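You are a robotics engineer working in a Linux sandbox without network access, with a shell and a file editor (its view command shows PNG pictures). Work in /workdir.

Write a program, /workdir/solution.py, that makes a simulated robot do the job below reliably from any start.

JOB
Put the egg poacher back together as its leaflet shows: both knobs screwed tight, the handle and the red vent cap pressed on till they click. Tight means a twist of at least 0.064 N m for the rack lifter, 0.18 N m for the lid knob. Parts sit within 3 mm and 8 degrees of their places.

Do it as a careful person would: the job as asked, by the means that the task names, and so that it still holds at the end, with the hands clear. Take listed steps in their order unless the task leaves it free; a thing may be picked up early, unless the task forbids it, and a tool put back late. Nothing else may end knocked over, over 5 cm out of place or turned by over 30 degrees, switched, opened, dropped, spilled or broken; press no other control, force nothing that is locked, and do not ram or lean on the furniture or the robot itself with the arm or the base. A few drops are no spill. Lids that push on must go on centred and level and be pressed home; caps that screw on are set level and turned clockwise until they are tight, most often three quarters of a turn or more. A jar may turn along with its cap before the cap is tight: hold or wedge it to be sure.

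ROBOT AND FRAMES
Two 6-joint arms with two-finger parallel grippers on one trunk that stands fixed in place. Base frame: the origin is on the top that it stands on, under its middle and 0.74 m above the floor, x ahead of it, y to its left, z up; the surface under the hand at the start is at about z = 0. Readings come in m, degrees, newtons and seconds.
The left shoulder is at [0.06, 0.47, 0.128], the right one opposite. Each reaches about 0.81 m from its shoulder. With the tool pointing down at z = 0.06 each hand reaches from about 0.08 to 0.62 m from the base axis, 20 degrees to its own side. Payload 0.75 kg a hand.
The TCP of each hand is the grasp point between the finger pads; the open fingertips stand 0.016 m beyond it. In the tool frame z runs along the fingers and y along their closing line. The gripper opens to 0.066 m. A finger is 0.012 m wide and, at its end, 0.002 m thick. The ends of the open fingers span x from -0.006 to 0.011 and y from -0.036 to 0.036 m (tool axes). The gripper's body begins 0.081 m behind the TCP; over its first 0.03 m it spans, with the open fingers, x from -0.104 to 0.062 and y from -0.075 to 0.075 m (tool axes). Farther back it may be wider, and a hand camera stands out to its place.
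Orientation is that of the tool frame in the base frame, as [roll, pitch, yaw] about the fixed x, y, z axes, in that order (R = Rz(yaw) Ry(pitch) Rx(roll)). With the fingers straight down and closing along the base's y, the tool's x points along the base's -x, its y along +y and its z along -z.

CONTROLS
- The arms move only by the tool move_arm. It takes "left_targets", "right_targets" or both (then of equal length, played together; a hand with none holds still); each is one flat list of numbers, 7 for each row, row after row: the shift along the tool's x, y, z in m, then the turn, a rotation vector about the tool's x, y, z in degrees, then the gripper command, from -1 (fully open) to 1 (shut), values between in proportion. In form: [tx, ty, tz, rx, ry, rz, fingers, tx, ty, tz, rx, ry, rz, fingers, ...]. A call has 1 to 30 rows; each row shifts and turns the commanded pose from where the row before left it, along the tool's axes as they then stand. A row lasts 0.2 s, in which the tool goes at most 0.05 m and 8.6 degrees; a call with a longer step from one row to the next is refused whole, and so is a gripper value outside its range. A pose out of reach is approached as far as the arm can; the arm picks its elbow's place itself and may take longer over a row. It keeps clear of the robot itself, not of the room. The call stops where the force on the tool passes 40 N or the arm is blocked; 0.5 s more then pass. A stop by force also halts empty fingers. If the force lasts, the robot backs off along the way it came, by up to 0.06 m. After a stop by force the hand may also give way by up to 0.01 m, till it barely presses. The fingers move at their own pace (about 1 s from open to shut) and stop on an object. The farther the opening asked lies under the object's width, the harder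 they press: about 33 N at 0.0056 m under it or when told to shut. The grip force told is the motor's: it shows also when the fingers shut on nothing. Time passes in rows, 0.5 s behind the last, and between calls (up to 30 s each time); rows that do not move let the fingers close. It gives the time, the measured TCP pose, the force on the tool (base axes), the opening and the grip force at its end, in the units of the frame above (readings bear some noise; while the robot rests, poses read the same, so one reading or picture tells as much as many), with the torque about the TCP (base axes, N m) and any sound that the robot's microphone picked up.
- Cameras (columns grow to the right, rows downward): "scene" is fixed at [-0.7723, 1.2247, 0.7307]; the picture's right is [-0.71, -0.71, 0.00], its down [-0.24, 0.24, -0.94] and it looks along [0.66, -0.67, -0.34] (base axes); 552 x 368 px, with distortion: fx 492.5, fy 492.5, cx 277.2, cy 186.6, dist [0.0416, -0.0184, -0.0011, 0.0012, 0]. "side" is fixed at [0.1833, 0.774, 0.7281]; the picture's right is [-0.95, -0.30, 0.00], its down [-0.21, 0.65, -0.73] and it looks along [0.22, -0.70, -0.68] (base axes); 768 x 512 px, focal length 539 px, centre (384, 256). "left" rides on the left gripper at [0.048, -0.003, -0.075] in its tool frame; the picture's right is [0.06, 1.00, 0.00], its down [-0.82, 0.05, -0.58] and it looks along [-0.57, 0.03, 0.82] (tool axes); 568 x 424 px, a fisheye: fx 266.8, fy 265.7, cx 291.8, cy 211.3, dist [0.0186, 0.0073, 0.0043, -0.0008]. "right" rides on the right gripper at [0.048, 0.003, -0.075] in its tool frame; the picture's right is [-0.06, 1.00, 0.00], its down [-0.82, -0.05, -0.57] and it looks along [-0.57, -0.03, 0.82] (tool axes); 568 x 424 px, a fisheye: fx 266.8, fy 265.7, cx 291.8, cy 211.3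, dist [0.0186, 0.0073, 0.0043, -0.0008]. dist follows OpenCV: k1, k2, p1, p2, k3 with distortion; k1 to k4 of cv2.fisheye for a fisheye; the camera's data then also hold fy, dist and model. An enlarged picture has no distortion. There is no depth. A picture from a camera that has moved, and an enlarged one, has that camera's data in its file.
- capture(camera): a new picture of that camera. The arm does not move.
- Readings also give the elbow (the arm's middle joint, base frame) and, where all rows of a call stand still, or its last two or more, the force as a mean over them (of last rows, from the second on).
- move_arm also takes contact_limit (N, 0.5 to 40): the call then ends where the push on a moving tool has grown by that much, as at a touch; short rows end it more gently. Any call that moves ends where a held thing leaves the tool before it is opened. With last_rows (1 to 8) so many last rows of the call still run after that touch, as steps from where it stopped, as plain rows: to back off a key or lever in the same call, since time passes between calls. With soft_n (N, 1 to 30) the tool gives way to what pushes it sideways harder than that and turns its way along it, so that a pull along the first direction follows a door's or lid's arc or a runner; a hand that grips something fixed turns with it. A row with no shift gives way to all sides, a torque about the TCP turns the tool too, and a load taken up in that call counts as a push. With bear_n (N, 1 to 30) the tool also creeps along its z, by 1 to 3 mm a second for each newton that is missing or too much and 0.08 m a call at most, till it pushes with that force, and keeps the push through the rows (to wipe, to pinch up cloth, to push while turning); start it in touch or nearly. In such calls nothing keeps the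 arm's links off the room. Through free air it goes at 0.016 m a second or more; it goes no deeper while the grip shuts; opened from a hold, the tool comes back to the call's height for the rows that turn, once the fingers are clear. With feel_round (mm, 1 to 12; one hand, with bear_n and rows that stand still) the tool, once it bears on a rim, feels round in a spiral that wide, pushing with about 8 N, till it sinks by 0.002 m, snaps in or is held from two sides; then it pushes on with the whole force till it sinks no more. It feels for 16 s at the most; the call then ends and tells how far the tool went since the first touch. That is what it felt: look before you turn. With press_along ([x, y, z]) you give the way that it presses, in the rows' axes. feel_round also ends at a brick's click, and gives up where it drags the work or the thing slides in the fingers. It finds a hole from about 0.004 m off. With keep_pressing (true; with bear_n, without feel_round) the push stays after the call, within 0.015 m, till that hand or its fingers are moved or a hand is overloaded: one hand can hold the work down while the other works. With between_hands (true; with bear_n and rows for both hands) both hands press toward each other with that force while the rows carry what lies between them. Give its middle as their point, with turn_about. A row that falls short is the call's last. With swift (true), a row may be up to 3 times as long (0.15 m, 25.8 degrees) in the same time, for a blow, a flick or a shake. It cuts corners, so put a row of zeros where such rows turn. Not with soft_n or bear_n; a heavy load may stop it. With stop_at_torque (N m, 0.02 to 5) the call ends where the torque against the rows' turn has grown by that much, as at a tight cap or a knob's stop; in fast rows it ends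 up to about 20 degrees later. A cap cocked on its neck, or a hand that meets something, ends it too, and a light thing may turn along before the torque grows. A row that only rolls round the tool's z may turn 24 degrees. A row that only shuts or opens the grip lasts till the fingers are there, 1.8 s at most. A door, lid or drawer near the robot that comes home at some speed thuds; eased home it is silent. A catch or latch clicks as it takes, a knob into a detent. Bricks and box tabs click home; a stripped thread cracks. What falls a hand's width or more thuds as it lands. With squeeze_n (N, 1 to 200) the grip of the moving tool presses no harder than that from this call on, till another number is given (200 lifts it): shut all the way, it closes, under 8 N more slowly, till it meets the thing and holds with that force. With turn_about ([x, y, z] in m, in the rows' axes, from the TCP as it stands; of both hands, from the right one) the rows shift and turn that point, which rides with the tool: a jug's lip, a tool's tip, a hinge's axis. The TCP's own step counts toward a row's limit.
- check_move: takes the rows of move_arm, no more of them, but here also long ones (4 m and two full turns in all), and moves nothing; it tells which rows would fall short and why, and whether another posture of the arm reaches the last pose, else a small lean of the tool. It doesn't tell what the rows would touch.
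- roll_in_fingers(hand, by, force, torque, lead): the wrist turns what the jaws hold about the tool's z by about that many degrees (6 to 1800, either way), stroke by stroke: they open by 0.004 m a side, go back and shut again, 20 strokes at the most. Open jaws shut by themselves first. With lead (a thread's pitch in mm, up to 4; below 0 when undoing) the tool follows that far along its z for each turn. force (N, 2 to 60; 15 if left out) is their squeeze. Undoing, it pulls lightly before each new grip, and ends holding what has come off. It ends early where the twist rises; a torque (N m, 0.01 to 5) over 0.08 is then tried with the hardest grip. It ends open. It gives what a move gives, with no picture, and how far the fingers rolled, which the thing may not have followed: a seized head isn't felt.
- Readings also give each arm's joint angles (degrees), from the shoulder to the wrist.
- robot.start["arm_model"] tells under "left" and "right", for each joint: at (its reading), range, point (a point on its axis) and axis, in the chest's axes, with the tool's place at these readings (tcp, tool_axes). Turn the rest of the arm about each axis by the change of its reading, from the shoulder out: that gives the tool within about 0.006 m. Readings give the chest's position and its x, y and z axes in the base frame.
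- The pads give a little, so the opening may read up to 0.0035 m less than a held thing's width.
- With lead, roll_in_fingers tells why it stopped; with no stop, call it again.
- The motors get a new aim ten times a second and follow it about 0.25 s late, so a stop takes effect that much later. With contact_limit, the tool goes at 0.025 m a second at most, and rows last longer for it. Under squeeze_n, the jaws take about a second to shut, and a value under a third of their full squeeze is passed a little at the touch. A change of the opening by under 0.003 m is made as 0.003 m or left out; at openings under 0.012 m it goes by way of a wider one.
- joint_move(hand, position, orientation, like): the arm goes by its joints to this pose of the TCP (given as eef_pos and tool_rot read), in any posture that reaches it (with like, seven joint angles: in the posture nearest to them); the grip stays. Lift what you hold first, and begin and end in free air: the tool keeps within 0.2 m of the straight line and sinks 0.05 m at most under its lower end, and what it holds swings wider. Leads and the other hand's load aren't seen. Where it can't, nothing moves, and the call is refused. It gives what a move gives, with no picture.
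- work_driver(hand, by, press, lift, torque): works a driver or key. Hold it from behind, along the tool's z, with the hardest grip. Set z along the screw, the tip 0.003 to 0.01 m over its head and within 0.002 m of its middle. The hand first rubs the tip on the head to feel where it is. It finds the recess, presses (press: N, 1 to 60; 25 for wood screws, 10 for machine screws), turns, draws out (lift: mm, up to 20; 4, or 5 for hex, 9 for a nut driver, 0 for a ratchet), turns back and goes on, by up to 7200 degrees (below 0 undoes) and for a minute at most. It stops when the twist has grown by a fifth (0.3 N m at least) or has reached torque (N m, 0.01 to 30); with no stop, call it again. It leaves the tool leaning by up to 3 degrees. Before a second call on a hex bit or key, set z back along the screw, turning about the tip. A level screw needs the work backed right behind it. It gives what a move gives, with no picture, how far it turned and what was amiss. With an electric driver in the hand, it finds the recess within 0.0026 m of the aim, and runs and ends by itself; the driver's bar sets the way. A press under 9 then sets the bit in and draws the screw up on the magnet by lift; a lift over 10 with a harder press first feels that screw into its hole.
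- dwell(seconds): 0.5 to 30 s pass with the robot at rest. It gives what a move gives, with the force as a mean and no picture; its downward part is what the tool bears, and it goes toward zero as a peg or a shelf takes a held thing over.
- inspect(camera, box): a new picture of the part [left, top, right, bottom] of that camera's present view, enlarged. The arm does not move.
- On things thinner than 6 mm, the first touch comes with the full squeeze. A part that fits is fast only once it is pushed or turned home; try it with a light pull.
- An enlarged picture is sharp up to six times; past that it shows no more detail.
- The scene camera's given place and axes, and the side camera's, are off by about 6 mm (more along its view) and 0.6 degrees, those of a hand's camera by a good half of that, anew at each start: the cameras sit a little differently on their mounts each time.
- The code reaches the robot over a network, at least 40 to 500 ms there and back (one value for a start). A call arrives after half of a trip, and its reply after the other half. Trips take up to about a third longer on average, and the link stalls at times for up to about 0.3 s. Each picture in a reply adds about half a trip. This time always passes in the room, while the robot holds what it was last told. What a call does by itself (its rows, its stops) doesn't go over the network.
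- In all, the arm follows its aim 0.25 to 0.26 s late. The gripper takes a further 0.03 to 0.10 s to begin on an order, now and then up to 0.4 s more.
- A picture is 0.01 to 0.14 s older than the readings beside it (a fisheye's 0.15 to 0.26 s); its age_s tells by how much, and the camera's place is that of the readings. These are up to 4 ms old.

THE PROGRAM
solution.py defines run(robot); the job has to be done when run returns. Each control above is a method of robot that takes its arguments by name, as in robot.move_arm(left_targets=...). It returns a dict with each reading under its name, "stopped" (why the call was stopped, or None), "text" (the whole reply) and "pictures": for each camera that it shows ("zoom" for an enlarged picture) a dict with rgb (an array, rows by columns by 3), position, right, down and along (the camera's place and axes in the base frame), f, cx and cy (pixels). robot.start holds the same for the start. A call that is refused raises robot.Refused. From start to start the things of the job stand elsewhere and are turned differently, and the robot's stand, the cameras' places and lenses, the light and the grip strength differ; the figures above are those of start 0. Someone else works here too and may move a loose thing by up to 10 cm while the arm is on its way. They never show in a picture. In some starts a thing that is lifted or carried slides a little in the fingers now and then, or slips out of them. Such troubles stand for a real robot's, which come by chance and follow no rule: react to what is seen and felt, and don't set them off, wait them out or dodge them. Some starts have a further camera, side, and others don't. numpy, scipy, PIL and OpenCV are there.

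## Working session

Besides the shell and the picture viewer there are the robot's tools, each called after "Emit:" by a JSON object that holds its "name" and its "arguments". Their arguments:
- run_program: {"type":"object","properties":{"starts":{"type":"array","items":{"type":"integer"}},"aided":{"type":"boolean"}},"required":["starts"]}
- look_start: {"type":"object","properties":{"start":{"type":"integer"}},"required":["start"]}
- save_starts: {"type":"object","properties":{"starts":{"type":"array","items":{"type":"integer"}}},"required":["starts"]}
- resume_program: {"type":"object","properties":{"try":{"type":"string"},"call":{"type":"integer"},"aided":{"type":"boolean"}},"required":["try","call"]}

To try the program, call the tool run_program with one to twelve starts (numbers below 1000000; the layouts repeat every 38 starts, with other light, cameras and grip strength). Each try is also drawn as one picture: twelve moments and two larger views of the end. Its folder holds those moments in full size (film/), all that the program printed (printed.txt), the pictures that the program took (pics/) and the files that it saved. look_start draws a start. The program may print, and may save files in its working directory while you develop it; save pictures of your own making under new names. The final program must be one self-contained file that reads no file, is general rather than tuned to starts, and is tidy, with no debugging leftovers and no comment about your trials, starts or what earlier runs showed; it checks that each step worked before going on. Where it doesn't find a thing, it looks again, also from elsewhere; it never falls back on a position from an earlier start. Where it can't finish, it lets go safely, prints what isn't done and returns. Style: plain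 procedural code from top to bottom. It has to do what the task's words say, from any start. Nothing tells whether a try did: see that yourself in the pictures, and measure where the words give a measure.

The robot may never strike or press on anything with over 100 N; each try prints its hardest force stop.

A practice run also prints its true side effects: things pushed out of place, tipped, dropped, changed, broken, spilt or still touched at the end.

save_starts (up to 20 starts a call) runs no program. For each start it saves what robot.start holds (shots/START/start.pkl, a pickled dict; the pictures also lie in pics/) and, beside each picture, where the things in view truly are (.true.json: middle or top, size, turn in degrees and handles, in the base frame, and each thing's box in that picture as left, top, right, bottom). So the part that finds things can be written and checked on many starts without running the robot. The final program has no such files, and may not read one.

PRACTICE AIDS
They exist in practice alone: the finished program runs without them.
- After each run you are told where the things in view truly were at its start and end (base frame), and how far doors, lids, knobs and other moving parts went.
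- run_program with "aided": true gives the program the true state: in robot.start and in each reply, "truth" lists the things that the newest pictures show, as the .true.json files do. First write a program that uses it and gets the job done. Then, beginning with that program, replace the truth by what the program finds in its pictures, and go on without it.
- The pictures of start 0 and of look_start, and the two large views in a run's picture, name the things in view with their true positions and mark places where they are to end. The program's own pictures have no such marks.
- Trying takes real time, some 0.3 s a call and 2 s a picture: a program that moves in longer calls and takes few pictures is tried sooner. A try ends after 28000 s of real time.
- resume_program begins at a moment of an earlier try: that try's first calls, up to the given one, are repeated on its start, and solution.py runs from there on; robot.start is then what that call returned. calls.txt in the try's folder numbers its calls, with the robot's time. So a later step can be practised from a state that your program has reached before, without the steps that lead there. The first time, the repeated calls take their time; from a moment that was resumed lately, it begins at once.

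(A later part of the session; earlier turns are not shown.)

Emit:
{"name": "run_program", "arguments": {"starts": [28,29,30,31,32,33,34,35,36,37]}}

```text
start 28: the program ran to its end; ended at 1356 s after 1102 calls; force stops 0; side effects: none; picture: runs/045_start28/film.png
truly, at the start (base frame, m): poacher pan middle [0.405, -0.001, 0.041], turned -90.0 degrees; poacher rack middle [0.275, -0.25, 0.022], turned -90.0 degrees; poaching cup middle [0.181, 0.356, 0.034], turned -70.0 degrees; poaching cup middle [0.235, 0.213, 0.034], turned -125.0 degrees; poaching cup middle [0.235, 0.111, 0.034], turned -65.0 degrees; poaching cup middle [0.121, 0.075, 0.022], turned 99.0 degrees; poacher lid middle [0.41, 0.25, 0.032], turned -90.0 degrees; finger guard middle [0.131, -0.037, 0.004], turned -164.0 degrees; rack lifter middle [0.403, -0.351, 0.024], turned -18.0 degrees; lid knob middle [0.412, -0.207, 0.027], turned -55.0 degrees; vent cap middle [0.385, 0.385, 0.02], turned -12.0 degrees; poacher handle middle [0.481, -0.208, 0.021], turned 104.0 degrees; poacher board middle [0.35, 0.015, 0.006], turned -90.0 degrees; egg poacher leaflet middle [0.644, 0.235, 0.133], turned -90.0 degrees; grease filter leaflet middle [0.644, -0.205, 0.133], turned -90.0 degrees
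truly, at the end (base frame, m): poacher pan middle [0.37, -0.024, 0.041], turned -94.0 degrees; poacher rack middle [0.369, -0.007, 0.05], turned -92.0 degrees; poaching cup middle [0.336, 0.03, 0.047], turned 42.0 degrees; poaching cup middle [0.406, 0.028, 0.047], turned -48.0 degrees; poaching cup middle [0.332, -0.041, 0.047], turned 130.0 degrees; poaching cup middle [0.404, -0.045, 0.047], turned -137.0 degrees; poacher lid middle [0.371, -0.006, 0.084], turned -93.0 degrees; finger guard middle [0.371, -0.007, 0.09], turned -171.0 degrees; rack lifter middle [0.369, -0.007, 0.061], turned 24.0 degrees; lid knob middle [0.371, -0.006, 0.108], turned -30.0 degrees; vent cap middle [0.417, -0.009, 0.096], turned -60.0 degrees; poacher handle middle [0.359, -0.186, 0.057], turned -94.0 degrees; egg poacher leaflet middle [0.644, 0.235, 0.133], turned -90.0 degrees; grease filter leaflet middle [0.644, -0.205, 0.133], turned -90.0 degrees; poacher board middle [0.35, 0.015, 0.006], turned -90.0 degrees
fitting the lid: the lid is no longer where it was
The egg poacher is put together.

start 29: the program ran to its end; ended at 1683 s after 1021 calls; force stops 0; side effects: none; picture: runs/045_start29/film.png
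truly, at the start (base frame, m): poacher pan middle [0.405, -0.001, 0.041], turned -90.0 degrees; poacher rack middle [0.276, -0.32, 0.022], turned -70.0 degrees; poaching cup middle [0.177, 0.341, 0.034], turned -11.0 degrees; poaching cup middle [0.235, 0.213, 0.034], turned -125.0 degrees; poaching cup middle [0.235, 0.111, 0.034], turned -65.0 degrees; poaching cup middle [0.116, -0.075, 0.022], turned -20.0 degrees; poacher lid middle [0.41, 0.25, 0.032], turned -90.0 degrees; finger guard middle [0.104, 0.116, 0.004], turned 23.0 degrees; rack lifter middle [0.494, -0.157, 0.024], turned -163.0 degrees; lid knob middle [0.442, -0.227, 0.027], turned 15.0 degrees; vent cap middle [0.359, 0.382, 0.02], turned -90.0 degrees; poacher handle middle [0.461, -0.358, 0.021], turned -86.0 degrees; poacher board middle [0.35, 0.015, 0.006], turned -90.0 degrees; grease filter leaflet middle [0.644, -0.205, 0.133], turned -90.0 degrees; egg poacher leaflet middle [0.644, 0.235, 0.133], turned -90.0 degrees
truly, at the end (base frame, m): poacher pan middle [0.375, -0.045, 0.041], turned -89.0 degrees; poacher rack middle [0.375, -0.028, 0.05], turned 0.0 degrees; poaching cup middle [0.339, 0.008, 0.047], turned 44.0 degrees; poaching cup middle [0.411, 0.006, 0.047], turned -45.0 degrees; poaching cup middle [0.339, -0.066, 0.047], turned 133.0 degrees; poaching cup middle [0.412, -0.066, 0.047], turned -135.0 degrees; poacher lid middle [0.376, -0.029, 0.084], turned -90.0 degrees; finger guard middle [0.376, -0.029, 0.09], turned -17.0 degrees; rack lifter middle [0.375, -0.028, 0.061], turned -132.0 degrees; lid knob middle [0.376, -0.029, 0.108], turned 8.0 degrees; vent cap middle [0.422, -0.029, 0.096], turned -136.0 degrees; poacher handle middle [0.375, -0.208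, 0.058], turned -91.0 degrees; egg poacher leaflet middle [0.644, 0.235, 0.133], turned -90.0 degrees; grease filter leaflet middle [0.644, -0.205, 0.133], turned -90.0 degrees; poacher board middle [0.35, 0.015, 0.006], turned -90.0 degrees
The egg poacher is put together.

start 30: the program ran to its end; ended at 1401 s after 965 calls; force stops 0; side effects: none; picture: runs/045_start30/film.png
truly, at the start (base frame, m): poacher pan middle [0.405, -0.051, 0.041], turned -90.0 degrees; poacher rack middle [0.275, -0.3, 0.022], turned -90.0 degrees; poaching cup middle [0.221, 0.331, 0.034], turned 113.0 degrees; poaching cup middle [0.197, 0.191, 0.034], turned 82.0 degrees; poaching cup middle [0.11, 0.094, 0.022], turned -96.0 degrees; poaching cup middle [0.235, -0.041, 0.034], turned -100.0 degrees; poacher lid middle [0.41, 0.2, 0.032], turned -90.0 degrees; finger guard middle [0.134, -0.084, 0.004], turned -96.0 degrees; rack lifter middle [0.205, -0.181, 0.024], turned 69.0 degrees; lid knob middle [0.469, -0.228, 0.027], turned 148.0 degrees; vent cap middle [0.344, 0.319, 0.02], turned 2.0 degrees; poacher handle middle [0.46, -0.312, 0.021], turned -21.0 degrees; poacher board middle [0.35, -0.035, 0.006], turned -90.0 degrees; egg poacher leaflet middle [0.644, 0.185, 0.133], turned -90.0 degrees; grease filter leaflet middle [0.644, -0.255, 0.133], turned -90.0 degrees
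truly, at the end (base frame, m): poacher pan middle [0.395, -0.054, 0.041], turned -87.0 degrees; poacher rack middle [0.395, -0.037, 0.05], turned -85.0 degrees; poaching cup middle [0.356, -0.003, 0.047], turned 50.0 degrees; poaching cup middle [0.428, 0.001, 0.047], turned -41.0 degrees; poaching cup middle [0.361, -0.076, 0.047], turned 141.0 degrees; poaching cup middle [0.434, -0.07, 0.047], turned -130.0 degrees; poacher lid middle [0.395, -0.037, 0.084], turned -87.0 degrees; finger guard middle [0.395, -0.037, 0.09], turned -114.0 degrees; rack lifter middle [0.395, -0.037, 0.061], turned 49.0 degrees; lid knob middle [0.395, -0.037, 0.108], turned 147.0 degrees; vent cap middle [0.441, -0.034, 0.096], turned -39.0 degrees; poacher handle middle [0.404, -0.217, 0.057], turned -87.0 degrees; grease filter leaflet middle [0.644, -0.255, 0.133], turned -90.0 degrees; egg poacher leaflet middle [0.644, 0.185, 0.133], turned -90.0 degrees; poacher board middle [0.35, -0.035, 0.006], turned -90.0 degrees
The egg poacher is put together.

start 31: the program ran to its end; ended at 1437 s after 1064 calls; force stops 0; side effects: none; picture: runs/045_start31/film.png
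truly, at the start (base frame, m): poacher pan middle [0.405, -0.001, 0.041], turned -90.0 degrees; poacher rack middle [0.312, -0.348, 0.022], turned -74.0 degrees; poaching cup middle [0.144, 0.348, 0.022], turned 53.0 degrees; poaching cup middle [0.235, 0.213, 0.034], turned -125.0 degrees; poaching cup middle [0.126, 0.167, 0.022], turned 173.0 degrees; poaching cup middle [0.235, 0.009, 0.034], turned -100.0 degrees; poacher lid middle [0.41, 0.25, 0.032], turned -90.0 degrees; finger guard middle [0.111, 0.008, 0.004], turned -136.0 degrees; rack lifter middle [0.375, -0.193, 0.024], turned 2.0 degrees; lid knob middle [0.206, -0.133, 0.027], turned 65.0 degrees; vent cap middle [0.4, 0.41, 0.02], turned 61.0 degrees; poacher handle middle [0.463, -0.357, 0.021], turned -84.0 degrees; poacher board middle [0.35, 0.015, 0.006], turned -90.0 degrees; egg poacher leaflet middle [0.641, 0.248, 0.133], turned -90.0 degrees; grease filter leaflet middle [0.644, -0.205, 0.133], turned -90.0 degrees
truly, at the end (base frame, m): poacher pan middle [0.379, -0.044, 0.041], turned -92.0 degrees; poacher rack middle [0.38, -0.026, 0.05], turned -92.0 degrees; poaching cup middle [0.345, 0.011, 0.047], turned 45.0 degrees; poaching cup middle [0.417, 0.009, 0.047], turned -46.0 degrees; poaching cup middle [0.342, -0.06, 0.047], turned 134.0 degrees; poaching cup middle [0.416, -0.064, 0.047], turned -138.0 degrees; poacher lid middle [0.381, -0.027, 0.084], turned -92.0 degrees; finger guard middle [0.381, -0.027, 0.09], turned -46.0 degrees; rack lifter middle [0.38, -0.026, 0.061], turned 11.0 degrees; lid knob middle [0.381, -0.027, 0.108], turned 30.0 degrees; vent cap middle [0.427, -0.029, 0.096], turned 1.0 degrees; poacher handle middle [0.375, -0.207, 0.057],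 turned -91.0 degrees; egg poacher leaflet middle [0.641, 0.248, 0.133], turned -90.0 degrees; grease filter leaflet middle [0.644, -0.205, 0.133], turned -90.0 degrees
The egg poacher is put together.

start 32: the program ran to its end; ended at 1596 s after 1154 calls; force stops 0; side effects: none; picture: runs/045_start32/film.png
truly, at the start (base frame, m): poacher pan middle [0.409, 0.0, 0.041], turned -90.0 degrees; poacher rack middle [0.28, -0.249, 0.022], turned -90.0 degrees; poaching cup middle [0.215, 0.354, 0.034], turned -171.0 degrees; poaching cup middle [0.211, 0.239, 0.034], turned 11.0 degrees; poaching cup middle [0.11, 0.083, 0.022], turned 105.0 degrees; poaching cup middle [0.239, 0.009, 0.034], turned -100.0 degrees; poacher lid middle [0.413, 0.251, 0.032], turned -90.0 degrees; finger guard middle [0.209, -0.08, 0.016], turned -90.0 degrees; rack lifter middle [0.404, -0.301, 0.024], turned -79.0 degrees; lid knob middle [0.415, -0.196, 0.027], turned 120.0 degrees; vent cap middle [0.435, 0.386, 0.02], turned 17.0 degrees; poacher handle middle [0.485, -0.259, 0.021], turned -90.0 degrees; poacher board middle [0.354, 0.016, 0.006], turned -90.0 degrees; egg poacher leaflet middle [0.644, 0.235, 0.133], turned -90.0 degrees; grease filter leaflet middle [0.644, -0.205, 0.133], turned -90.0 degrees
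truly, at the end (base frame, m): poacher pan middle [0.37, -0.039, 0.041], turned -93.0 degrees; poacher rack middle [0.371, -0.021, 0.05], turned -91.0 degrees; poaching cup middle [0.335, 0.015, 0.047], turned 44.0 degrees; poaching cup middle [0.407, 0.013, 0.047], turned -44.0 degrees; poaching cup middle [0.406, -0.058, 0.047], turned -137.0 degrees; poaching cup middle [0.333, -0.057, 0.047], turned 133.0 degrees; poacher lid middle [0.372, -0.022, 0.084], turned -95.0 degrees; finger guard middle [0.371, -0.023, 0.09], turned -104.0 degrees; rack lifter middle [0.371, -0.021, 0.061], turned -33.0 degrees; lid knob middle [0.372, -0.022, 0.108], turned 143.0 degrees; vent cap middle [0.417, -0.026, 0.096], turned -18.0 degrees; poacher handle middle [0.363, -0.201, 0.057], turned -92.0 degrees; egg poacher leaflet middle [0.644, 0.235, 0.133], turned -90.0 degrees; grease filter leaflet middle [0.644, -0.205, 0.133], turned -90.0 degrees; poacher board middle [0.354, 0.016, 0.006], turned -90.0 degrees
fitting the rack: the rack is no longer where it was
fitting the cup: the cup slipped out of the fingers
The egg poacher is put together.

start 33: the program ran to its end; ended at 1441 s after 994 calls; force stops 0; side effects: none; picture: runs/045_start33/film.png
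truly, at the start (base frame, m): poacher pan middle [0.405, -0.001, 0.041], turned -90.0 degrees; poacher rack middle [0.285, -0.325, 0.022], turned 3.0 degrees; poaching cup middle [0.244, 0.373, 0.034], turned -88.0 degrees; poaching cup middle [0.198, 0.254, 0.034], turned 43.0 degrees; poaching cup middle [0.122, -0.03, 0.022], turned -25.0 degrees; poaching cup middle [0.235, 0.009, 0.034], turned -100.0 degrees; poacher lid middle [0.41, 0.25, 0.032], turned -90.0 degrees; finger guard middle [0.075, 0.109, 0.004], turned 141.0 degrees; rack lifter middle [0.406, -0.199, 0.024], turned -26.0 degrees; lid knob middle [0.49, -0.13, 0.027], turned -90.0 degrees; vent cap middle [0.288, 0.221, 0.02], turned 94.0 degrees; poacher handle middle [0.474, -0.29, 0.021], turned -75.0 degrees; poacher board middle [0.35, 0.015, 0.006], turned -90.0 degrees; egg poacher leaflet middle [0.644, 0.235, 0.133], turned -90.0 degrees; grease filter leaflet middle [0.644, -0.205, 0.133], turned -90.0 degrees
truly, at the end (base frame, m): poacher pan middle [0.388, -0.05, 0.041], turned -97.0 degrees; poacher rack middle [0.391, -0.032, 0.05], turned 82.0 degrees; poaching cup middle [0.36, 0.009, 0.047], turned 37.0 degrees; poaching cup middle [0.43, -0.002, 0.047], turned -55.0 degrees; poaching cup middle [0.422, -0.074, 0.047], turned -143.0 degrees; poaching cup middle [0.349, -0.064, 0.047], turned 130.0 degrees; poacher lid middle [0.39, -0.032, 0.084], turned -96.0 degrees; finger guard middle [0.39, -0.032, 0.09], turned -178.0 degrees; rack lifter middle [0.391, -0.032, 0.061], turned -14.0 degrees; lid knob middle [0.39, -0.032, 0.108], turned -156.0 degrees; vent cap middle [0.436, -0.037, 0.096], turned 105.0 degrees; poacher handle middle [0.369, -0.211, 0.057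], turned -96.0 degrees; egg poacher leaflet middle [0.644, 0.235, 0.133], turned -90.0 degrees; grease filter leaflet middle [0.644, -0.205, 0.133], turned -90.0 degrees; poacher board middle [0.35, 0.015, 0.006], turned -90.0 degrees
The egg poacher is put together.

start 34: the program ran to its end; ended at 2033 s after 1280 calls; force stops 0; side effects: none; picture: runs/045_start34/film.png
truly, at the start (base frame, m): poacher pan middle [0.405, -0.001, 0.041], turned -90.0 degrees; poacher rack middle [0.275, -0.25, 0.022], turned -90.0 degrees; poaching cup middle [0.149, 0.348, 0.022], turned -52.0 degrees; poaching cup middle [0.235, 0.213, 0.034], turned -125.0 degrees; poaching cup middle [0.115, 0.071, 0.022], turned 83.0 degrees; poaching cup middle [0.235, 0.009, 0.034], turned -100.0 degrees; poacher lid middle [0.41, 0.25, 0.032], turned -90.0 degrees; finger guard middle [0.1, -0.025, 0.004], turned -170.0 degrees; rack lifter middle [0.422, -0.149, 0.024], turned 148.0 degrees; lid knob middle [0.415, -0.31, 0.027], turned -130.0 degrees; vent cap middle [0.374, 0.469, 0.008], turned -157.0 degrees; poacher handle middle [0.48, -0.261, 0.021], turned -90.0 degrees; poacher board middle [0.35, 0.015, 0.006], turned -90.0 degrees; grease filter leaflet middle [0.644, -0.205, 0.133], turned -90.0 degrees; egg poacher leaflet middle [0.644, 0.235, 0.133], turned -90.0 degrees
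truly, at the end (base frame, m): poacher pan middle [0.374, -0.042, 0.041], turned -92.0 degrees; poacher rack middle [0.375, -0.023, 0.05], turned -93.0 degrees; poaching cup middle [0.338, -0.058, 0.047], turned 131.0 degrees; poaching cup middle [0.34, 0.014, 0.047], turned 43.0 degrees; poaching cup middle [0.408, -0.061, 0.047], turned -139.0 degrees; poaching cup middle [0.411, 0.011, 0.047], turned -49.0 degrees; poacher lid middle [0.375, -0.024, 0.084], turned -93.0 degrees; finger guard middle [0.375, -0.025, 0.09], turned -85.0 degrees; rack lifter middle [0.375, -0.023, 0.061], turned 120.0 degrees; lid knob middle [0.375, -0.024, 0.108], turned -105.0 degrees; vent cap middle [0.421, -0.027, 0.096], turned -141.0 degrees; poacher handle middle [0.37, -0.204, 0.057], turned -91.0 degrees; egg poacher leaflet middle [0.644, 0.235, 0.133], turned -90.0 degrees; grease filter leaflet middle [0.644, -0.205, 0.133], turned -90.0 degrees
fitting the rack: the rack is no longer where it was
fitting the guard: the lid is no longer where it was
The egg poacher is put together.

start 35: the program ran to its end; ended at 1308 s after 988 calls; force stops 0; side effects: none; picture: runs/045_start35/film.png
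truly, at the start (base frame, m): poacher pan middle [0.405, -0.001, 0.041], turned -90.0 degrees; poacher rack middle [0.344, -0.239, 0.022], turned 179.0 degrees; poaching cup middle [0.221, 0.341, 0.034], turned 149.0 degrees; poaching cup middle [0.402, 0.408, 0.034], turned 118.0 degrees; poaching cup middle [0.235, 0.111, 0.034], turned -65.0 degrees; poaching cup middle [0.235, 0.009, 0.034], turned -100.0 degrees; poacher lid middle [0.41, 0.25, 0.032], turned -90.0 degrees; finger guard middle [0.1, -0.073, 0.004], turned 79.0 degrees; rack lifter middle [0.265, -0.11, 0.024], turned -90.0 degrees; lid knob middle [0.49, -0.13, 0.027], turned -90.0 degrees; vent cap middle [0.28, 0.252, 0.02], turned 45.0 degrees; poacher handle middle [0.48, -0.261, 0.021], turned -90.0 degrees; poacher board middle [0.35, 0.015, 0.006], turned -90.0 degrees; egg poacher leaflet middle [0.644, 0.235, 0.133], turned -90.0 degrees; grease filter leaflet middle [0.644, -0.205, 0.133], turned -90.0 degrees
truly, at the end (base frame, m): poacher pan middle [0.374, -0.039, 0.041], turned -88.0 degrees; poacher rack middle [0.374, -0.021, 0.05], turned -179.0 degrees; poaching cup middle [0.41, 0.015, 0.047], turned -43.0 degrees; poaching cup middle [0.337, 0.014, 0.047], turned 47.0 degrees; poaching cup middle [0.34, -0.059, 0.047], turned 136.0 degrees; poaching cup middle [0.412, -0.057, 0.047], turned -134.0 degrees; poacher lid middle [0.374, -0.021, 0.084], turned -88.0 degrees; finger guard middle [0.373, -0.022, 0.09], turned 66.0 degrees; rack lifter middle [0.374, -0.021, 0.061], turned -88.0 degrees; lid knob middle [0.374, -0.021, 0.108], turned -101.0 degrees; vent cap middle [0.42, -0.02, 0.096], turned 29.0 degrees; poacher handle middle [0.38, -0.202, 0.057],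 turned -88.0 degrees; egg poacher leaflet middle [0.644, 0.235, 0.133], turned -90.0 degrees; grease filter leaflet middle [0.644, -0.205, 0.133], turned -90.0 degrees; poacher board middle [0.35, 0.015, 0.006], turned -90.0 degrees
The egg poacher is put together.

start 36: the program ran to its end; ended at 1494 s after 1092 calls; force stops 0; side effects: none; picture: runs/045_start36/film.png
truly, at the start (base frame, m): poacher pan middle [0.405, -0.001, 0.041], turned -90.0 degrees; poacher rack middle [0.319, -0.337, 0.022], turned 9.0 degrees; poaching cup middle [0.153, 0.35, 0.027], turned -41.0 degrees; poaching cup middle [0.235, 0.213, 0.034], turned -125.0 degrees; poaching cup middle [0.235, 0.111, 0.034], turned -65.0 degrees; poaching cup middle [0.235, 0.009, 0.034], turned -100.0 degrees; poacher lid middle [0.41, 0.25, 0.032], turned -90.0 degrees; finger guard middle [0.113, 0.08, 0.004], turned -146.0 degrees; rack lifter middle [0.398, -0.187, 0.024], turned 61.0 degrees; lid knob middle [0.348, -0.169, 0.027], turned -90.0 degrees; vent cap middle [0.291, 0.445, 0.02], turned 167.0 degrees; poacher handle middle [0.504, -0.283, 0.021], turned 104.0 degrees; poacher board middle [0.35, 0.015, 0.006], turned -90.0 degrees; grease filter leaflet middle [0.644, -0.205, 0.133], turned -90.0 degrees; egg poacher leaflet middle [0.644, 0.235, 0.133], turned -90.0 degrees
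truly, at the end (base frame, m): poacher pan middle [0.401, -0.049, 0.041], turned -94.0 degrees; poacher rack middle [0.404, -0.032, 0.05], turned -4.0 degrees; poaching cup middle [0.369, 0.007, 0.047], turned 41.0 degrees; poaching cup middle [0.443, 0.002, 0.047], turned -48.0 degrees; poaching cup middle [0.365, -0.067, 0.047], turned 139.0 degrees; poaching cup middle [0.439, -0.071, 0.047], turned -138.0 degrees; poacher lid middle [0.404, -0.033, 0.084], turned -95.0 degrees; finger guard middle [0.404, -0.034, 0.09], turned 167.0 degrees; rack lifter middle [0.404, -0.032, 0.061], turned 85.0 degrees; lid knob middle [0.404, -0.033, 0.108], turned -103.0 degrees; vent cap middle [0.45, -0.037, 0.096], turned -154.0 degrees; poacher handle middle [0.388, -0.212, 0.057], turned -95.0 degrees; grease filter leaflet middle [0.644, -0.205, 0.133], turned -90.0 degrees; egg poacher leaflet middle [0.644, 0.235, 0.133], turned -90.0 degrees
The egg poacher is put together.

start 37: the program ran to its end; ended at 527 s after 377 calls; force stops 0; side effects: none; picture: runs/045_start37/film.png
truly, at the start (base frame, m): poacher pan middle [0.405, -0.001, 0.041], turned -90.0 degrees; poacher rack middle [0.275, -0.25, 0.022], turned -90.0 degrees; poaching cup middle [0.234, 0.354, 0.034], turned 92.0 degrees; poaching cup middle [0.235, 0.213, 0.034], turned -125.0 degrees; poaching cup middle [0.235, 0.111, 0.034], turned -65.0 degrees; poaching cup middle [0.235, 0.009, 0.034], turned -100.0 degrees; poacher lid middle [0.41, 0.25, 0.032], turned -90.0 degrees; finger guard middle [0.132, -0.055, 0.004], turned 98.0 degrees; rack lifter middle [0.433, -0.178, 0.024], turned 38.0 degrees; lid knob middle [0.503, -0.219, 0.027], turned -102.0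 degrees; vent cap middle [0.337, 0.437, 0.02], turned 113.0 degrees; poacher handle middle [0.451, -0.32, 0.021], turned -137.0 degrees; poacher board middle [0.35, 0.015, 0.006], turned -90.0 degrees; egg poacher leaflet middle [0.644, 0.235, 0.133], turned -90.0 degrees; grease filter leaflet middle [0.644, -0.205, 0.133], turned -90.0 degrees
truly, at the end (base frame, m): poacher pan middle [0.375, -0.04, 0.041], turned -91.0 degrees; poacher rack middle [0.372, -0.026, 0.05], turned -91.0 degrees; poaching cup middle [0.234, 0.354, 0.034], turned 92.0 degrees; poaching cup middle [0.235, 0.213, 0.034], turned -125.0 degrees; poaching cup middle [0.235, 0.111, 0.034], turned -65.0 degrees; poaching cup middle [0.409, -0.063, 0.047], turned -137.0 degrees; poacher lid middle [0.41, 0.25, 0.032], turned -90.0 degrees; finger guard middle [0.132, -0.055, 0.004], turned 98.0 degrees; rack lifter middle [0.433, -0.178, 0.024], turned 38.0 degrees; lid knob middle [0.503, -0.219, 0.027], turned -102.0 degrees; vent cap middle [0.337, 0.437, 0.02], turned 113.0 degrees; poacher handle middle [0.373, -0.202, 0.057], turned -90.0 degrees; egg poacher leaflet middle [0.644, 0.235, 0.133], turned -90.0 degrees; grease filter leaflet middle [0.644, -0.205, 0.133], turned -90.0 degrees; poacher board middle [0.35, 0.015, 0.006], turned -90.0 degrees
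fitting the cup: the cup can't be taken as it lies
fitting the cup: the cup can't be taken as it lies
fitting the cup: the cup can't be taken as it lies
fitting the cup: the cup can't be taken as it lies
fitting the cup: the cup can't be taken as it lies
Stopped: fitting the cup could not be done. Not done: the cups, the rack lifter, the lid, the vent cap, the finger guard, the lid knob.
```

```bash
cd /workdir; ls runs/045_start29 | head; head -5 runs/045_start29/calls.txt | cut -c1-300; grep -n -i -E "snap|pop|heard" runs/045_start*/calls.txt | cut -c1-200 | head -40
```

```text
calls.txt
film
film.png
pics
printed.txt
solution.py
1 3.4 s move_arm
2 4.8 s move_arm
3 6.3 s dwell
4 6.8 s capture
5 10.6 s move_arm
```

```bash
cd /workdir && cat src/50_plan.py src/60_handle.py
```

```text
# ---------------------------------------------------------------- planning a grasp

def grasps(pinches, beyond, width, yaws, leans, cost=0, drop=0, fits=True):
    """Grasps at pinch poses of a part, the fingertips that far beyond them (mm and degrees).

    The part is let go drop above its seat; a grasp that is not fit for seating only moves it.
    """
    on_tool = MM * np.array([3.5, 0, 16 - beyond])
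    return [SimpleNamespace(pose=pinch @ tool_at((0, 0, 0), yaw * DEG, lean * DEG) @ shift(-on_tool), on_tool=on_tool,
                            width=width * MM, cost=cost + (lean < 0), drop=drop * MM, fits=fits)
            for pinch in pinches for yaw in yaws for lean in leans]


LEANS = (0, 10, -10, 20, -20, 30)
ANY_LEAN = range(-170, 181, 10)
CUP_RIM = [spin(side * angle * DEG) @ shift(0.0312, 0, 0.026) @ turn(0, 13 * DEG, 0)
           for angle in range(75, 151, 15) for side in (1, -1)]
GRASPS = {
    "rack": grasps([shift(0, 0, 0.015)], 5, 6, ANY_YAW / DEG, LEANS),
    "lid": grasps([shift(0, 0, 0.032)], 6, 6, ANY_YAW / DEG, LEANS),
    "cup": grasps([shift(0.032, 0, 0.038)], 5, 3, (90, -90), LEANS) + grasps(CUP_RIM, 3.5, 6, (90, -90), LEANS, 5, 4)
    + grasps([shift(0, 0, 0.007)], 6, 49, ANY_YAW / DEG, range(120, 241, 10), 5, fits=False),
    "handle": grasps([shift(-0.057, 0, 0.01)], 6, 24, (180, 0), (0,))
    + grasps([shift(x, 0, 0.01) for x in (-0.03, 0, 0.03)], 6, 24, (180, 0), LEANS, fits=False),
    "lifter": grasps([shift(0, 0, 0.017)], 6, 21, (0,), ANY_LEAN),
    "knob": grasps([shift(0, 0, 0.021)], 6, 37, (0,), ANY_LEAN),
    "guard": grasps([shift(0, 0, 0.0045)], 3.7, 44, (0,), LEANS),
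    "cap": grasps([shift(0, 0, 0.008)], 5, 15, (0,), ANY_LEAN),
}


# From roomy to tight: how far the hand keeps from other things, how much wider than the part it opens, the cost.
CLEARANCES = ((6 * MM, 0.014, 0), (2 * MM, 0.014, 5), (0, 0.008, 15))


@cache
def hand_points(width):
    """Points on the underside of the gripper with its fingers this wide open."""
    points = []
    for back in (0, 6, 12, 20, 30, 45, 60, 80):
        for x in np.linspace(-1.2 - 0.4 * back, 9 + 0.2 * back, 4):
            for y in np.linspace(0, 2 + 0.47 * back, 3) + width / MM / 2:
                points += [(x, y, 16 - back), (x, -y, 16 - back)]
    points += [(x, y, -81) for x in np.linspace(-104, 62, 12) for y in np.linspace(-75, 75, 11)]
    points += [(x, y, -68) for x in (40, 60, 78) for y in (-25, 0, 25)]
    return MM * np.array(points)


def is_clear(points, heights):
    return bool((points[:, 2] > height_at(heights, points) - 1.5 * MM).all())


def maps_round(thing):
    return [height_map([thing], margin) for margin, _, _ in CLEARANCES]


def clearance(at, grasp, maps):
    """What the room round the hand at this pose costs, and how wide the fingers may open there."""
    for heights, (_, slack, cost) in zip(maps, CLEARANCES):
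        gap = min(grasp.width + slack, FULL_OPENING)
        if is_clear(apply(at, hand_points(gap)), heights):
            return cost, gap
    return np.inf, None


def strain(hand, pose):
    """What it costs the arm to stand at this pose; infinite where it can't."""
    span = norm(wrist_from_shoulder(hand, pose))
    if span > 0.601 or is_at_wall(hand, pose) or not -0.52 < pose[1, 3] < 0.62:
        return np.inf
    q = joints_for(hand, pose) - state.arm[hand].offsets
    if q[1] < -45 * DEG or abs(q[5]) > 165 * DEG or not 12 * DEG < q[4] < 122 * DEG:
        return np.inf
    return (max(0, span - 0.565) / 0.015) ** 2 + (q[5] / (110 * DEG)) ** 2 + (max(0, 0.25 - span) / 0.03) ** 2


def off_mast(pose):
    """The pose moved out from the robot's mast till the gripper can turn freely."""
    body = apply(pose, [0, 0, -0.1]) * LEVEL
    return shift(body * max(0.165 / norm(body) - 1, 0)) @ pose


def stand(hand, grasp, poses, maps):
    """The least cost of holding a part at one of these poses, and that pose."""
    best = (np.inf, None)
    for pose in poses:
        at = pose @ grasp.pose
        tilt = tilt_of(at @ DOWN)
        if tilt > 45 * DEG:
            continue
        cost = (tilt / (20 * DEG)) ** 2 + max(strain(hand, at), strain(hand, off_mast(shift(0, 0, 0.04) @ at)))
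        if maps and cost < best[0]:
            cost += clearance(at, grasp, maps)[0]
        if cost < best[0]:
            best = (cost, pose)
    return best


def twins(kind, pose):
    """The poses in which a part looks the same."""
    return [pose @ spin(yaw) for yaw in (ANY_YAW if kind in ROUND else ANY_YAW[::6] if kind == "rack" else [0])]


def all_ways(kind):
    return [SimpleNamespace(cost=grasp.cost, hand=hand, grasp=grasp) for grasp in GRASPS[kind] for hand in HANDS]


def ways_to_pick(thing):
    """Each hand and grasp that can take a part as it lies, the least costly first."""
    maps = maps_round(thing)
    poses = twins(thing.kind, thing.pose) if thing.kind in ROUND else [thing.pose]
    ways = []
    for way in all_ways(thing.kind):
        cost, way.start = stand(way.hand, way.grasp, poses, maps)
        if way.start is not None:
            way.cost, way.gap = way.cost + cost, clearance(way.start @ way.grasp.pose, way.grasp, maps)[1]
            ways.append(way)
    return sorted(ways, key=lambda way: way.cost)


def best_way(ways, goals, maps=()):
    """Of these ways to hold a part, the best one to take it to one of the goals, or None."""
    best = None
    for way in ways:
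        if best and way.cost >= best.cost:
            break
        cost, goal = stand(way.hand, way.grasp, goals, maps)
        if goal is not None and (not best or way.cost + 2 * cost < best.cost):
            best = SimpleNamespace(**{**vars(way), "cost": way.cost + 2 * cost, "goal": goal})
    return best


def ways_to_seat(kind, goals):
    """The best few hands and grasps that can hold such a part at one of the goals."""
    ways = [best_way([way], goals) for way in all_ways(kind) if way.grasp.fits]
    return sorted(filter(None, ways), key=lambda way: way.cost)[:8]


def free_spots(thing, shared, avoid):
    """Level places with room for a part, near and roomy ones first; shared ones suit both arms."""
    heights = height_map([thing], extra=state.reserved)
    radius = RADIUS[thing.kind]
    room = distance_from(heights > BOARD_TOP + 1 * MM)
    level = distance_from(cv2.morphologyEx((heights > 1 * MM).astype(np.uint8), cv2.MORPH_GRADIENT, disc(1)))
    spots = np.array([(x, y, 0) for x in np.arange(0.11, 0.5, 0.015) for y in np.arange(-0.42, 0.42, 0.015)])
    spots[:, 2] = height_at(heights, spots)
    spots = spots[(height_at(room, spots) > radius + 6 * MM) & (height_at(level, spots) > min(radius + 8 * MM, 0.07))]
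    if avoid:
        spots = spots[norm(spots - middle_of(avoid)) > RADIUS[avoid.kind] + radius + 0.06]
    reach = np.array([norm((spots - shoulder)[:, :2]) for shoulder in SHOULDER.values()])
    cost = (norm(spots - place_of(thing.pose)) / 0.1
            + (np.maximum(radius + 0.045 - height_at(room, spots), 0) / 0.015) ** 2
            + np.maximum((reach.max(0) if shared else reach.min(0)) - 0.52, 0) / 0.015
            + np.maximum(0.25 - reach.min(0), 0) / 0.02 + np.maximum(0.17 - norm(spots), 0) / 0.02)
    return spots[np.argsort(cost)]


def lying(kind, tilt, yaw=0.0):
    """A part's pose on level ground, turned about its axis and tilted."""
    pose = turn(0, tilt, 0) @ spin(yaw)
    return shift(0, 0, -apply(pose, POINTS[kind])[:, 2].min()) @ pose


def way_aside(thing, ways, onward=(), avoid=None):
    """A way to set a part down on a free spot, as near to upright as it can be turned, or None.

    Standing upright there, it has to suit one of the onward ways; lying, it has to suit being stood up.
    """
    kind, maps, now = thing.kind, maps_round(thing)[:2], tilt_of(thing.pose)
    spots = free_spots(thing, bool(onward), avoid)
    righting = [way for way in all_ways(kind) if kind in ROUND and tilt_of(way.grasp.pose @ DOWN) < 55 * DEG]
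    tilts = [tilt for tilt in DEG * np.array([15, 75, 90, 105, 125]) if tilt < now - 30 * DEG]
    for tilt in [0, *tilts] + [now] * bool(righting and now > 45 * DEG):
        then = onward if tilt == 0 else righting if tilt > 45 * DEG else ()
        settled = np.array(twins(kind, lying(kind, min(tilt, 80 * DEG)))[::12])
        for pose in [lying(kind, tilt, yaw) for yaw in (ANY_YAW[::2] if tilt else [0])]:
            usable = [way for way in ways if tilt_of(pose @ way.grasp.pose @ DOWN) < 45 * DEG
                      and (tilt == 0 or abs((pose @ way.grasp.pose)[2, 1]) < 0.3)]
            for spot in spots[:120:3] if usable else []:
                places = [shift(spot) @ spin(yaw) for yaw in ANY_YAW]
                goals = [place @ pose for place in places if not then or best_way(then, place @ settled, maps)]
                if way := best_way(usable[:20], goals, maps):
                    return way
    return None


# ---------------------------------------------------------------- getting about

def take_turn(hand):
    """Gives this arm the room by parking the other."""
    other = state.working
    if other not in (None, hand):
        travel(other, survey_pose(other, *SURVEY[-1]))
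    state.working = hand


def travel(hand, goal):
    """Goes to a pose up, across and down, high enough for the fingers and their load."""
    take_turn(hand)
    now = tool(hand)
    reach, depth = 0.055, TIP
    if state.load:
        held = apply(state.in_hand, POINTS[state.load.kind])
        hanging = np.vstack([apply(pose, held) - place_of(pose) for pose in (now, goal)])
        reach, depth = max(reach, norm(hanging[:, :2]).max() + 0.02), max(depth, -hanging[:, 2].min())
    ends = [polar(hand, shift(0, 0, max(0.13 - pose[2, 3], 0)) @ pose) for pose in (now, goal)]
    path = [place_of(pose) for pose in path_between(hand, *ends, 30)]
    heights = height_map()
    heights[heights > 0.14] = 0
    under = max(height_at(heights, path + out * heading(way)).max()
                for way in ANY_YAW for out in np.linspace(0, reach, 6))
    level = max(under, BOARD_TOP) + depth + 0.035
    start, end = (off_wall(hand, shift(0, 0, max(level - pose[2, 3], 0)) @ pose) for pose in (now, goal))
    for stop in (start, off_mast(start), off_mast(end), end):
        by, rotate = correction(hand, stop)
        if norm(by) > 8 * MM or norm(rotate) > 5 * DEG:
            move(hand, stop, within=0.015, tries=2)
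    if norm(place_of(end) - place_of(goal)) > 5 * MM:
        move(hand, goal, within=8 * MM)


def rise(hand, by):
    move(hand, shift(0, 0, by) @ tool(hand), within=0.012, pace=0.012, tries=2)


# ---------------------------------------------------------------- looking for a part

def vantages(hand, thing, distance, count):
    """Tool poses from which the camera sees a part at a slant, from different sides."""
    middle = middle_of(thing)
    heights, tight, points = height_map([thing, *fitted_to(thing)]), height_map(margin=0.01), hand_points(FULL_OPENING)
    body = apply(thing.pose, POINTS[thing.kind][::5]) + [0, 0, 2 * MM]
    options = []
    for yaw in ANY_YAW:
        for back, up, cost in ((1, 1, 0), (0.7, 1.1, 1.5), (1.3, 1.1, 1.5), (1.1, 1.4, 2), (1.8, 1.3, 5)):
            eye = middle + distance * (np.array([0, 0, up]) - back * heading(yaw))
            pose = tool_at(eye + 0.048 * heading(yaw) - [0, 0, 0.075], yaw)
            cost += strain(hand, pose)
            if cost < np.inf and is_clear(apply(pose, points) - [0, 0, 0.015], tight):
                options.append([cost + 8 * (1 - in_sight(heights, eye, body).mean()), yaw, pose])
    chosen = []
    while options and len(chosen) < count:
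        _, yaw, pose = min(options, key=first)
        chosen.append(pose)
        for option in options:
            option[0] += 10 * max(np.cos(option[1] - yaw), 0) ** 2
    return chosen


def nearest_hand(place):
    return min(HANDS, key=lambda hand: norm(place - SHOULDER[hand]) - 0.04 * (hand == state.working))


def seek(thing, everywhere):
    """Wide pictures from round a part's last place, or of the whole table; the poses that they suggest."""
    views, near = [], nearest_hand(middle_of(thing))
    for hand in HANDS if everywhere else [near]:
        take_turn(hand)
        set_fingers(hand, FULL_OPENING)
        for pose in [survey_pose(hand, *stop) for stop in SURVEY] if everywhere else vantages(hand, thing, 0.22, 3):
            travel(hand, pose)
            views.append(look(hand))
    found = [(score - (not everywhere) * 4 * max(norm(place_of(pose) - place_of(thing.pose)) - 0.12, 0), pose)
             for score, pose in ranked_candidates(thing.kind, views, thing)]
    return [pose for score, pose in sorted(found, key=first, reverse=True) if score > 0.6]


def guesses_for(thing, hand):
    """Where a part may be: at its last place, where its base has taken it, near by, anywhere."""
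    yield thing.pose
    if thing.base and the("lid").base is None:
        examine(thing.base, hand)
        yield thing.pose
    for everywhere in (False, True):
        yield from seek(thing, everywhere)[:2]


def examine(thing, hand=None):
    """Finds out from two sides how a part lies; seeks it if it is not where it was."""
    for guess in guesses_for(thing, hand):
        last, views = thing.pose, []
        set_pose(thing, guess)
        looker = hand or nearest_hand(middle_of(thing))
        take_turn(looker)
        set_fingers(looker, FULL_OPENING)
        for pose in vantages(looker, thing, 0.17 + 0.3 * RADIUS[thing.kind], 2):
            travel(looker, pose)
            views.append(look_at(looker, middle_of(thing), RADIUS[thing.kind] + 0.03))
        if work_out_pose(thing, views):
            return True
        set_pose(thing, last)
    raise Trouble(f"the {thing.kind} was not found")


# ---------------------------------------------------------------- picking up and putting down

def refit_held(hand):
    """Looks at the part in the fingers and notes how it lies there."""
    thing, held, pinch = state.load, state.in_hand, state.grasp.on_tool
    view = look_at(hand, apply(tool(hand), pinch), min(2.2 * RADIUS[thing.kind], 0.12))
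    camera = inverse(state.arm[hand].mount)
    down = -tool(hand)[2, :3]
    turns = DEG * np.array([4 if thing.kind == "cup" else 1, 2.5, 2])
    pitches = [np.array([0, 0, 0, 0, pitch * DEG, 0, 0]) for pitch in (5, -5, 10, -10, 15, -15, 20, -20)]
    slides = [np.array([0, 0, 0, 0, 0, 0, slide * MM]) for slide in (3, 6, 9, 12, 15)]

    def moved(x):
        return shift(x[6] * down) @ displaced(held, x, pinch)

    def sights(x):
        return [(view, shape, camera @ moved(x)) for shape, _ in layers_of(thing)]

    windows = windows_from(7 * MM, 0.5 * MM)
    x, share = fit_firmly(sights, [1.5 * MM, 0.7 * MM, 1 * MM, *turns, 0.1 * MM], windows, pitches)
    # A part that slides in the fingers goes downward, which the camera can mistake for a shift.
    spread = [0.4 * MM, 0.5 * MM, 0.3 * MM, *turns / 2, 10 * MM]
    slid, slid_share = max((fit(sights, spread, windows[2:], start) for start in slides), key=lambda found: found[1])
    if slid[6] > 2 * MM and slid_share > (0.92 * share if norm(x[:3]) > 1.2 * MM else share + 0.06):
        x, share = slid, slid_share
    if share > fit(sights, [1e-6] * 7, [0.5 * MM])[1] + 0.04:
        state.in_hand = moved(x)
    thing.pose = tool(hand) @ state.in_hand
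    if share < 0.3:
        raise Trouble(f"the {thing.kind} does not lie in the fingers as it should")


def pick(thing, way):
    """Takes a part from where it lies and lifts it a little."""
    hand, grasp, thing.pose = way.hand, way.grasp, way.start
    take_turn(hand)
    set_fingers(hand, min(grasp.width + 0.03, FULL_OPENING))
    closing = (thing.pose @ grasp.pose)[:3, 1]
    up = (UP - closing[2] * closing) / np.sqrt(1 - closing[2] ** 2)
    travel(hand, shift(0.045 * up) @ thing.pose @ grasp.pose)
    if refit(thing, [look_at(hand, middle_of(thing), RADIUS[thing.kind] + 0.02)], side=4 * MM, yaw=2 * DEG) < 0.42:
        raise Trouble(f"the {thing.kind} is no longer where it was")
    set_fingers(hand, way.gap)
    goal = thing.pose @ grasp.pose
    centre_on(hand, goal, within=1.5 * MM, up=up)
    if not sink_to(hand, goal, short=0.8 * MM, up=up):
        relax(hand, keep=7)
    centre_on(hand, goal, within=1 * MM, tries=2, up=up)
    if norm(correction(hand, goal)[0]) > 6 * MM or height_over(hand, goal) > 4 * MM:
        raise Trouble(f"the fingers did not get round the {thing.kind}")
    held = inverse(tool(hand)) @ thing.pose
    set_fingers(hand, 0)
    if not max(grasp.width - 6 * MM, 1 * MM) < opening(hand) < grasp.width + 3 * MM:
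        raise Trouble(f"the fingers did not close on the {thing.kind}")
    centred = shift(0, -apply(held @ grasp.pose, grasp.on_tool)[1], 0) @ held
    state.load, state.grasp, state.in_hand, state.taken_from = thing, grasp, centred, goal
    rise(hand, 0.03)
    refit_held(hand)


def let_go(hand, slack):
    """Opens the fingers by that much and draws them off upward."""
    relax(hand)
    thing, state.load = state.load, None
    thing.pose = tool(hand) @ state.in_hand
    set_fingers(hand, state.grasp.width + slack)
    rise(hand, 0.04)
    set_fingers(hand, FULL_OPENING)


def put_down(hand, pose):
    """Sets the part in the fingers down at this pose."""
    travel(hand, shift(0, 0, 0.025) @ pose @ inverse(state.in_hand))
    refit_held(hand)
    sink_to(hand, pose @ inverse(state.in_hand))
    let_go(hand, 0.014)


def set_aside(thing, onward=(), avoid=None):
    """Moves a part to a free spot, well away from the part to avoid; tells whether there was a way to."""
    way = way_aside(thing, ways_to_pick(thing), onward, avoid)
    if way:
        pick(thing, way)
        put_down(way.hand, way.goal)
    return bool(way)


def make_way(thing, onward=()):
    """Moves a part to a free spot, or else a neighbour that keeps the fingers from it."""
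    if set_aside(thing, onward):
        return
    for other in sorted(loose(), key=lambda other: distance_between(thing, other)):
        if other is not thing and distance_between(thing, other) < 0.06:
            examine(other)
            if set_aside(other, avoid=thing):
                return
    raise Trouble(f"the {thing.kind} can't be taken as it lies")


def free_the_hand():
    """After trouble: sets down what the working hand holds and draws it back."""
    hand = state.working
    if state.load:
        try:
            relax(hand)
            rise(hand, 0.03)
            thing = state.load
            thing.pose = tool(hand) @ state.in_hand
            grasp = SimpleNamespace(pose=inverse(state.in_hand), width=state.grasp.width)
            way = way_aside(thing, [SimpleNamespace(cost=0, hand=hand, grasp=grasp)])
            goal = way.goal @ grasp.pose if way else state.taken_from
            travel(hand, shift(0, 0, 0.03) @ goal)
            sink_to(hand, goal)
            let_go(hand, 0.014)
            return
        except Trouble:
            state.load = None
    relax(hand)
    set_fingers(hand, opening(hand) + 0.014)
    nudge(hand, np.array([0, 0, 0.05]), rows=4)
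```

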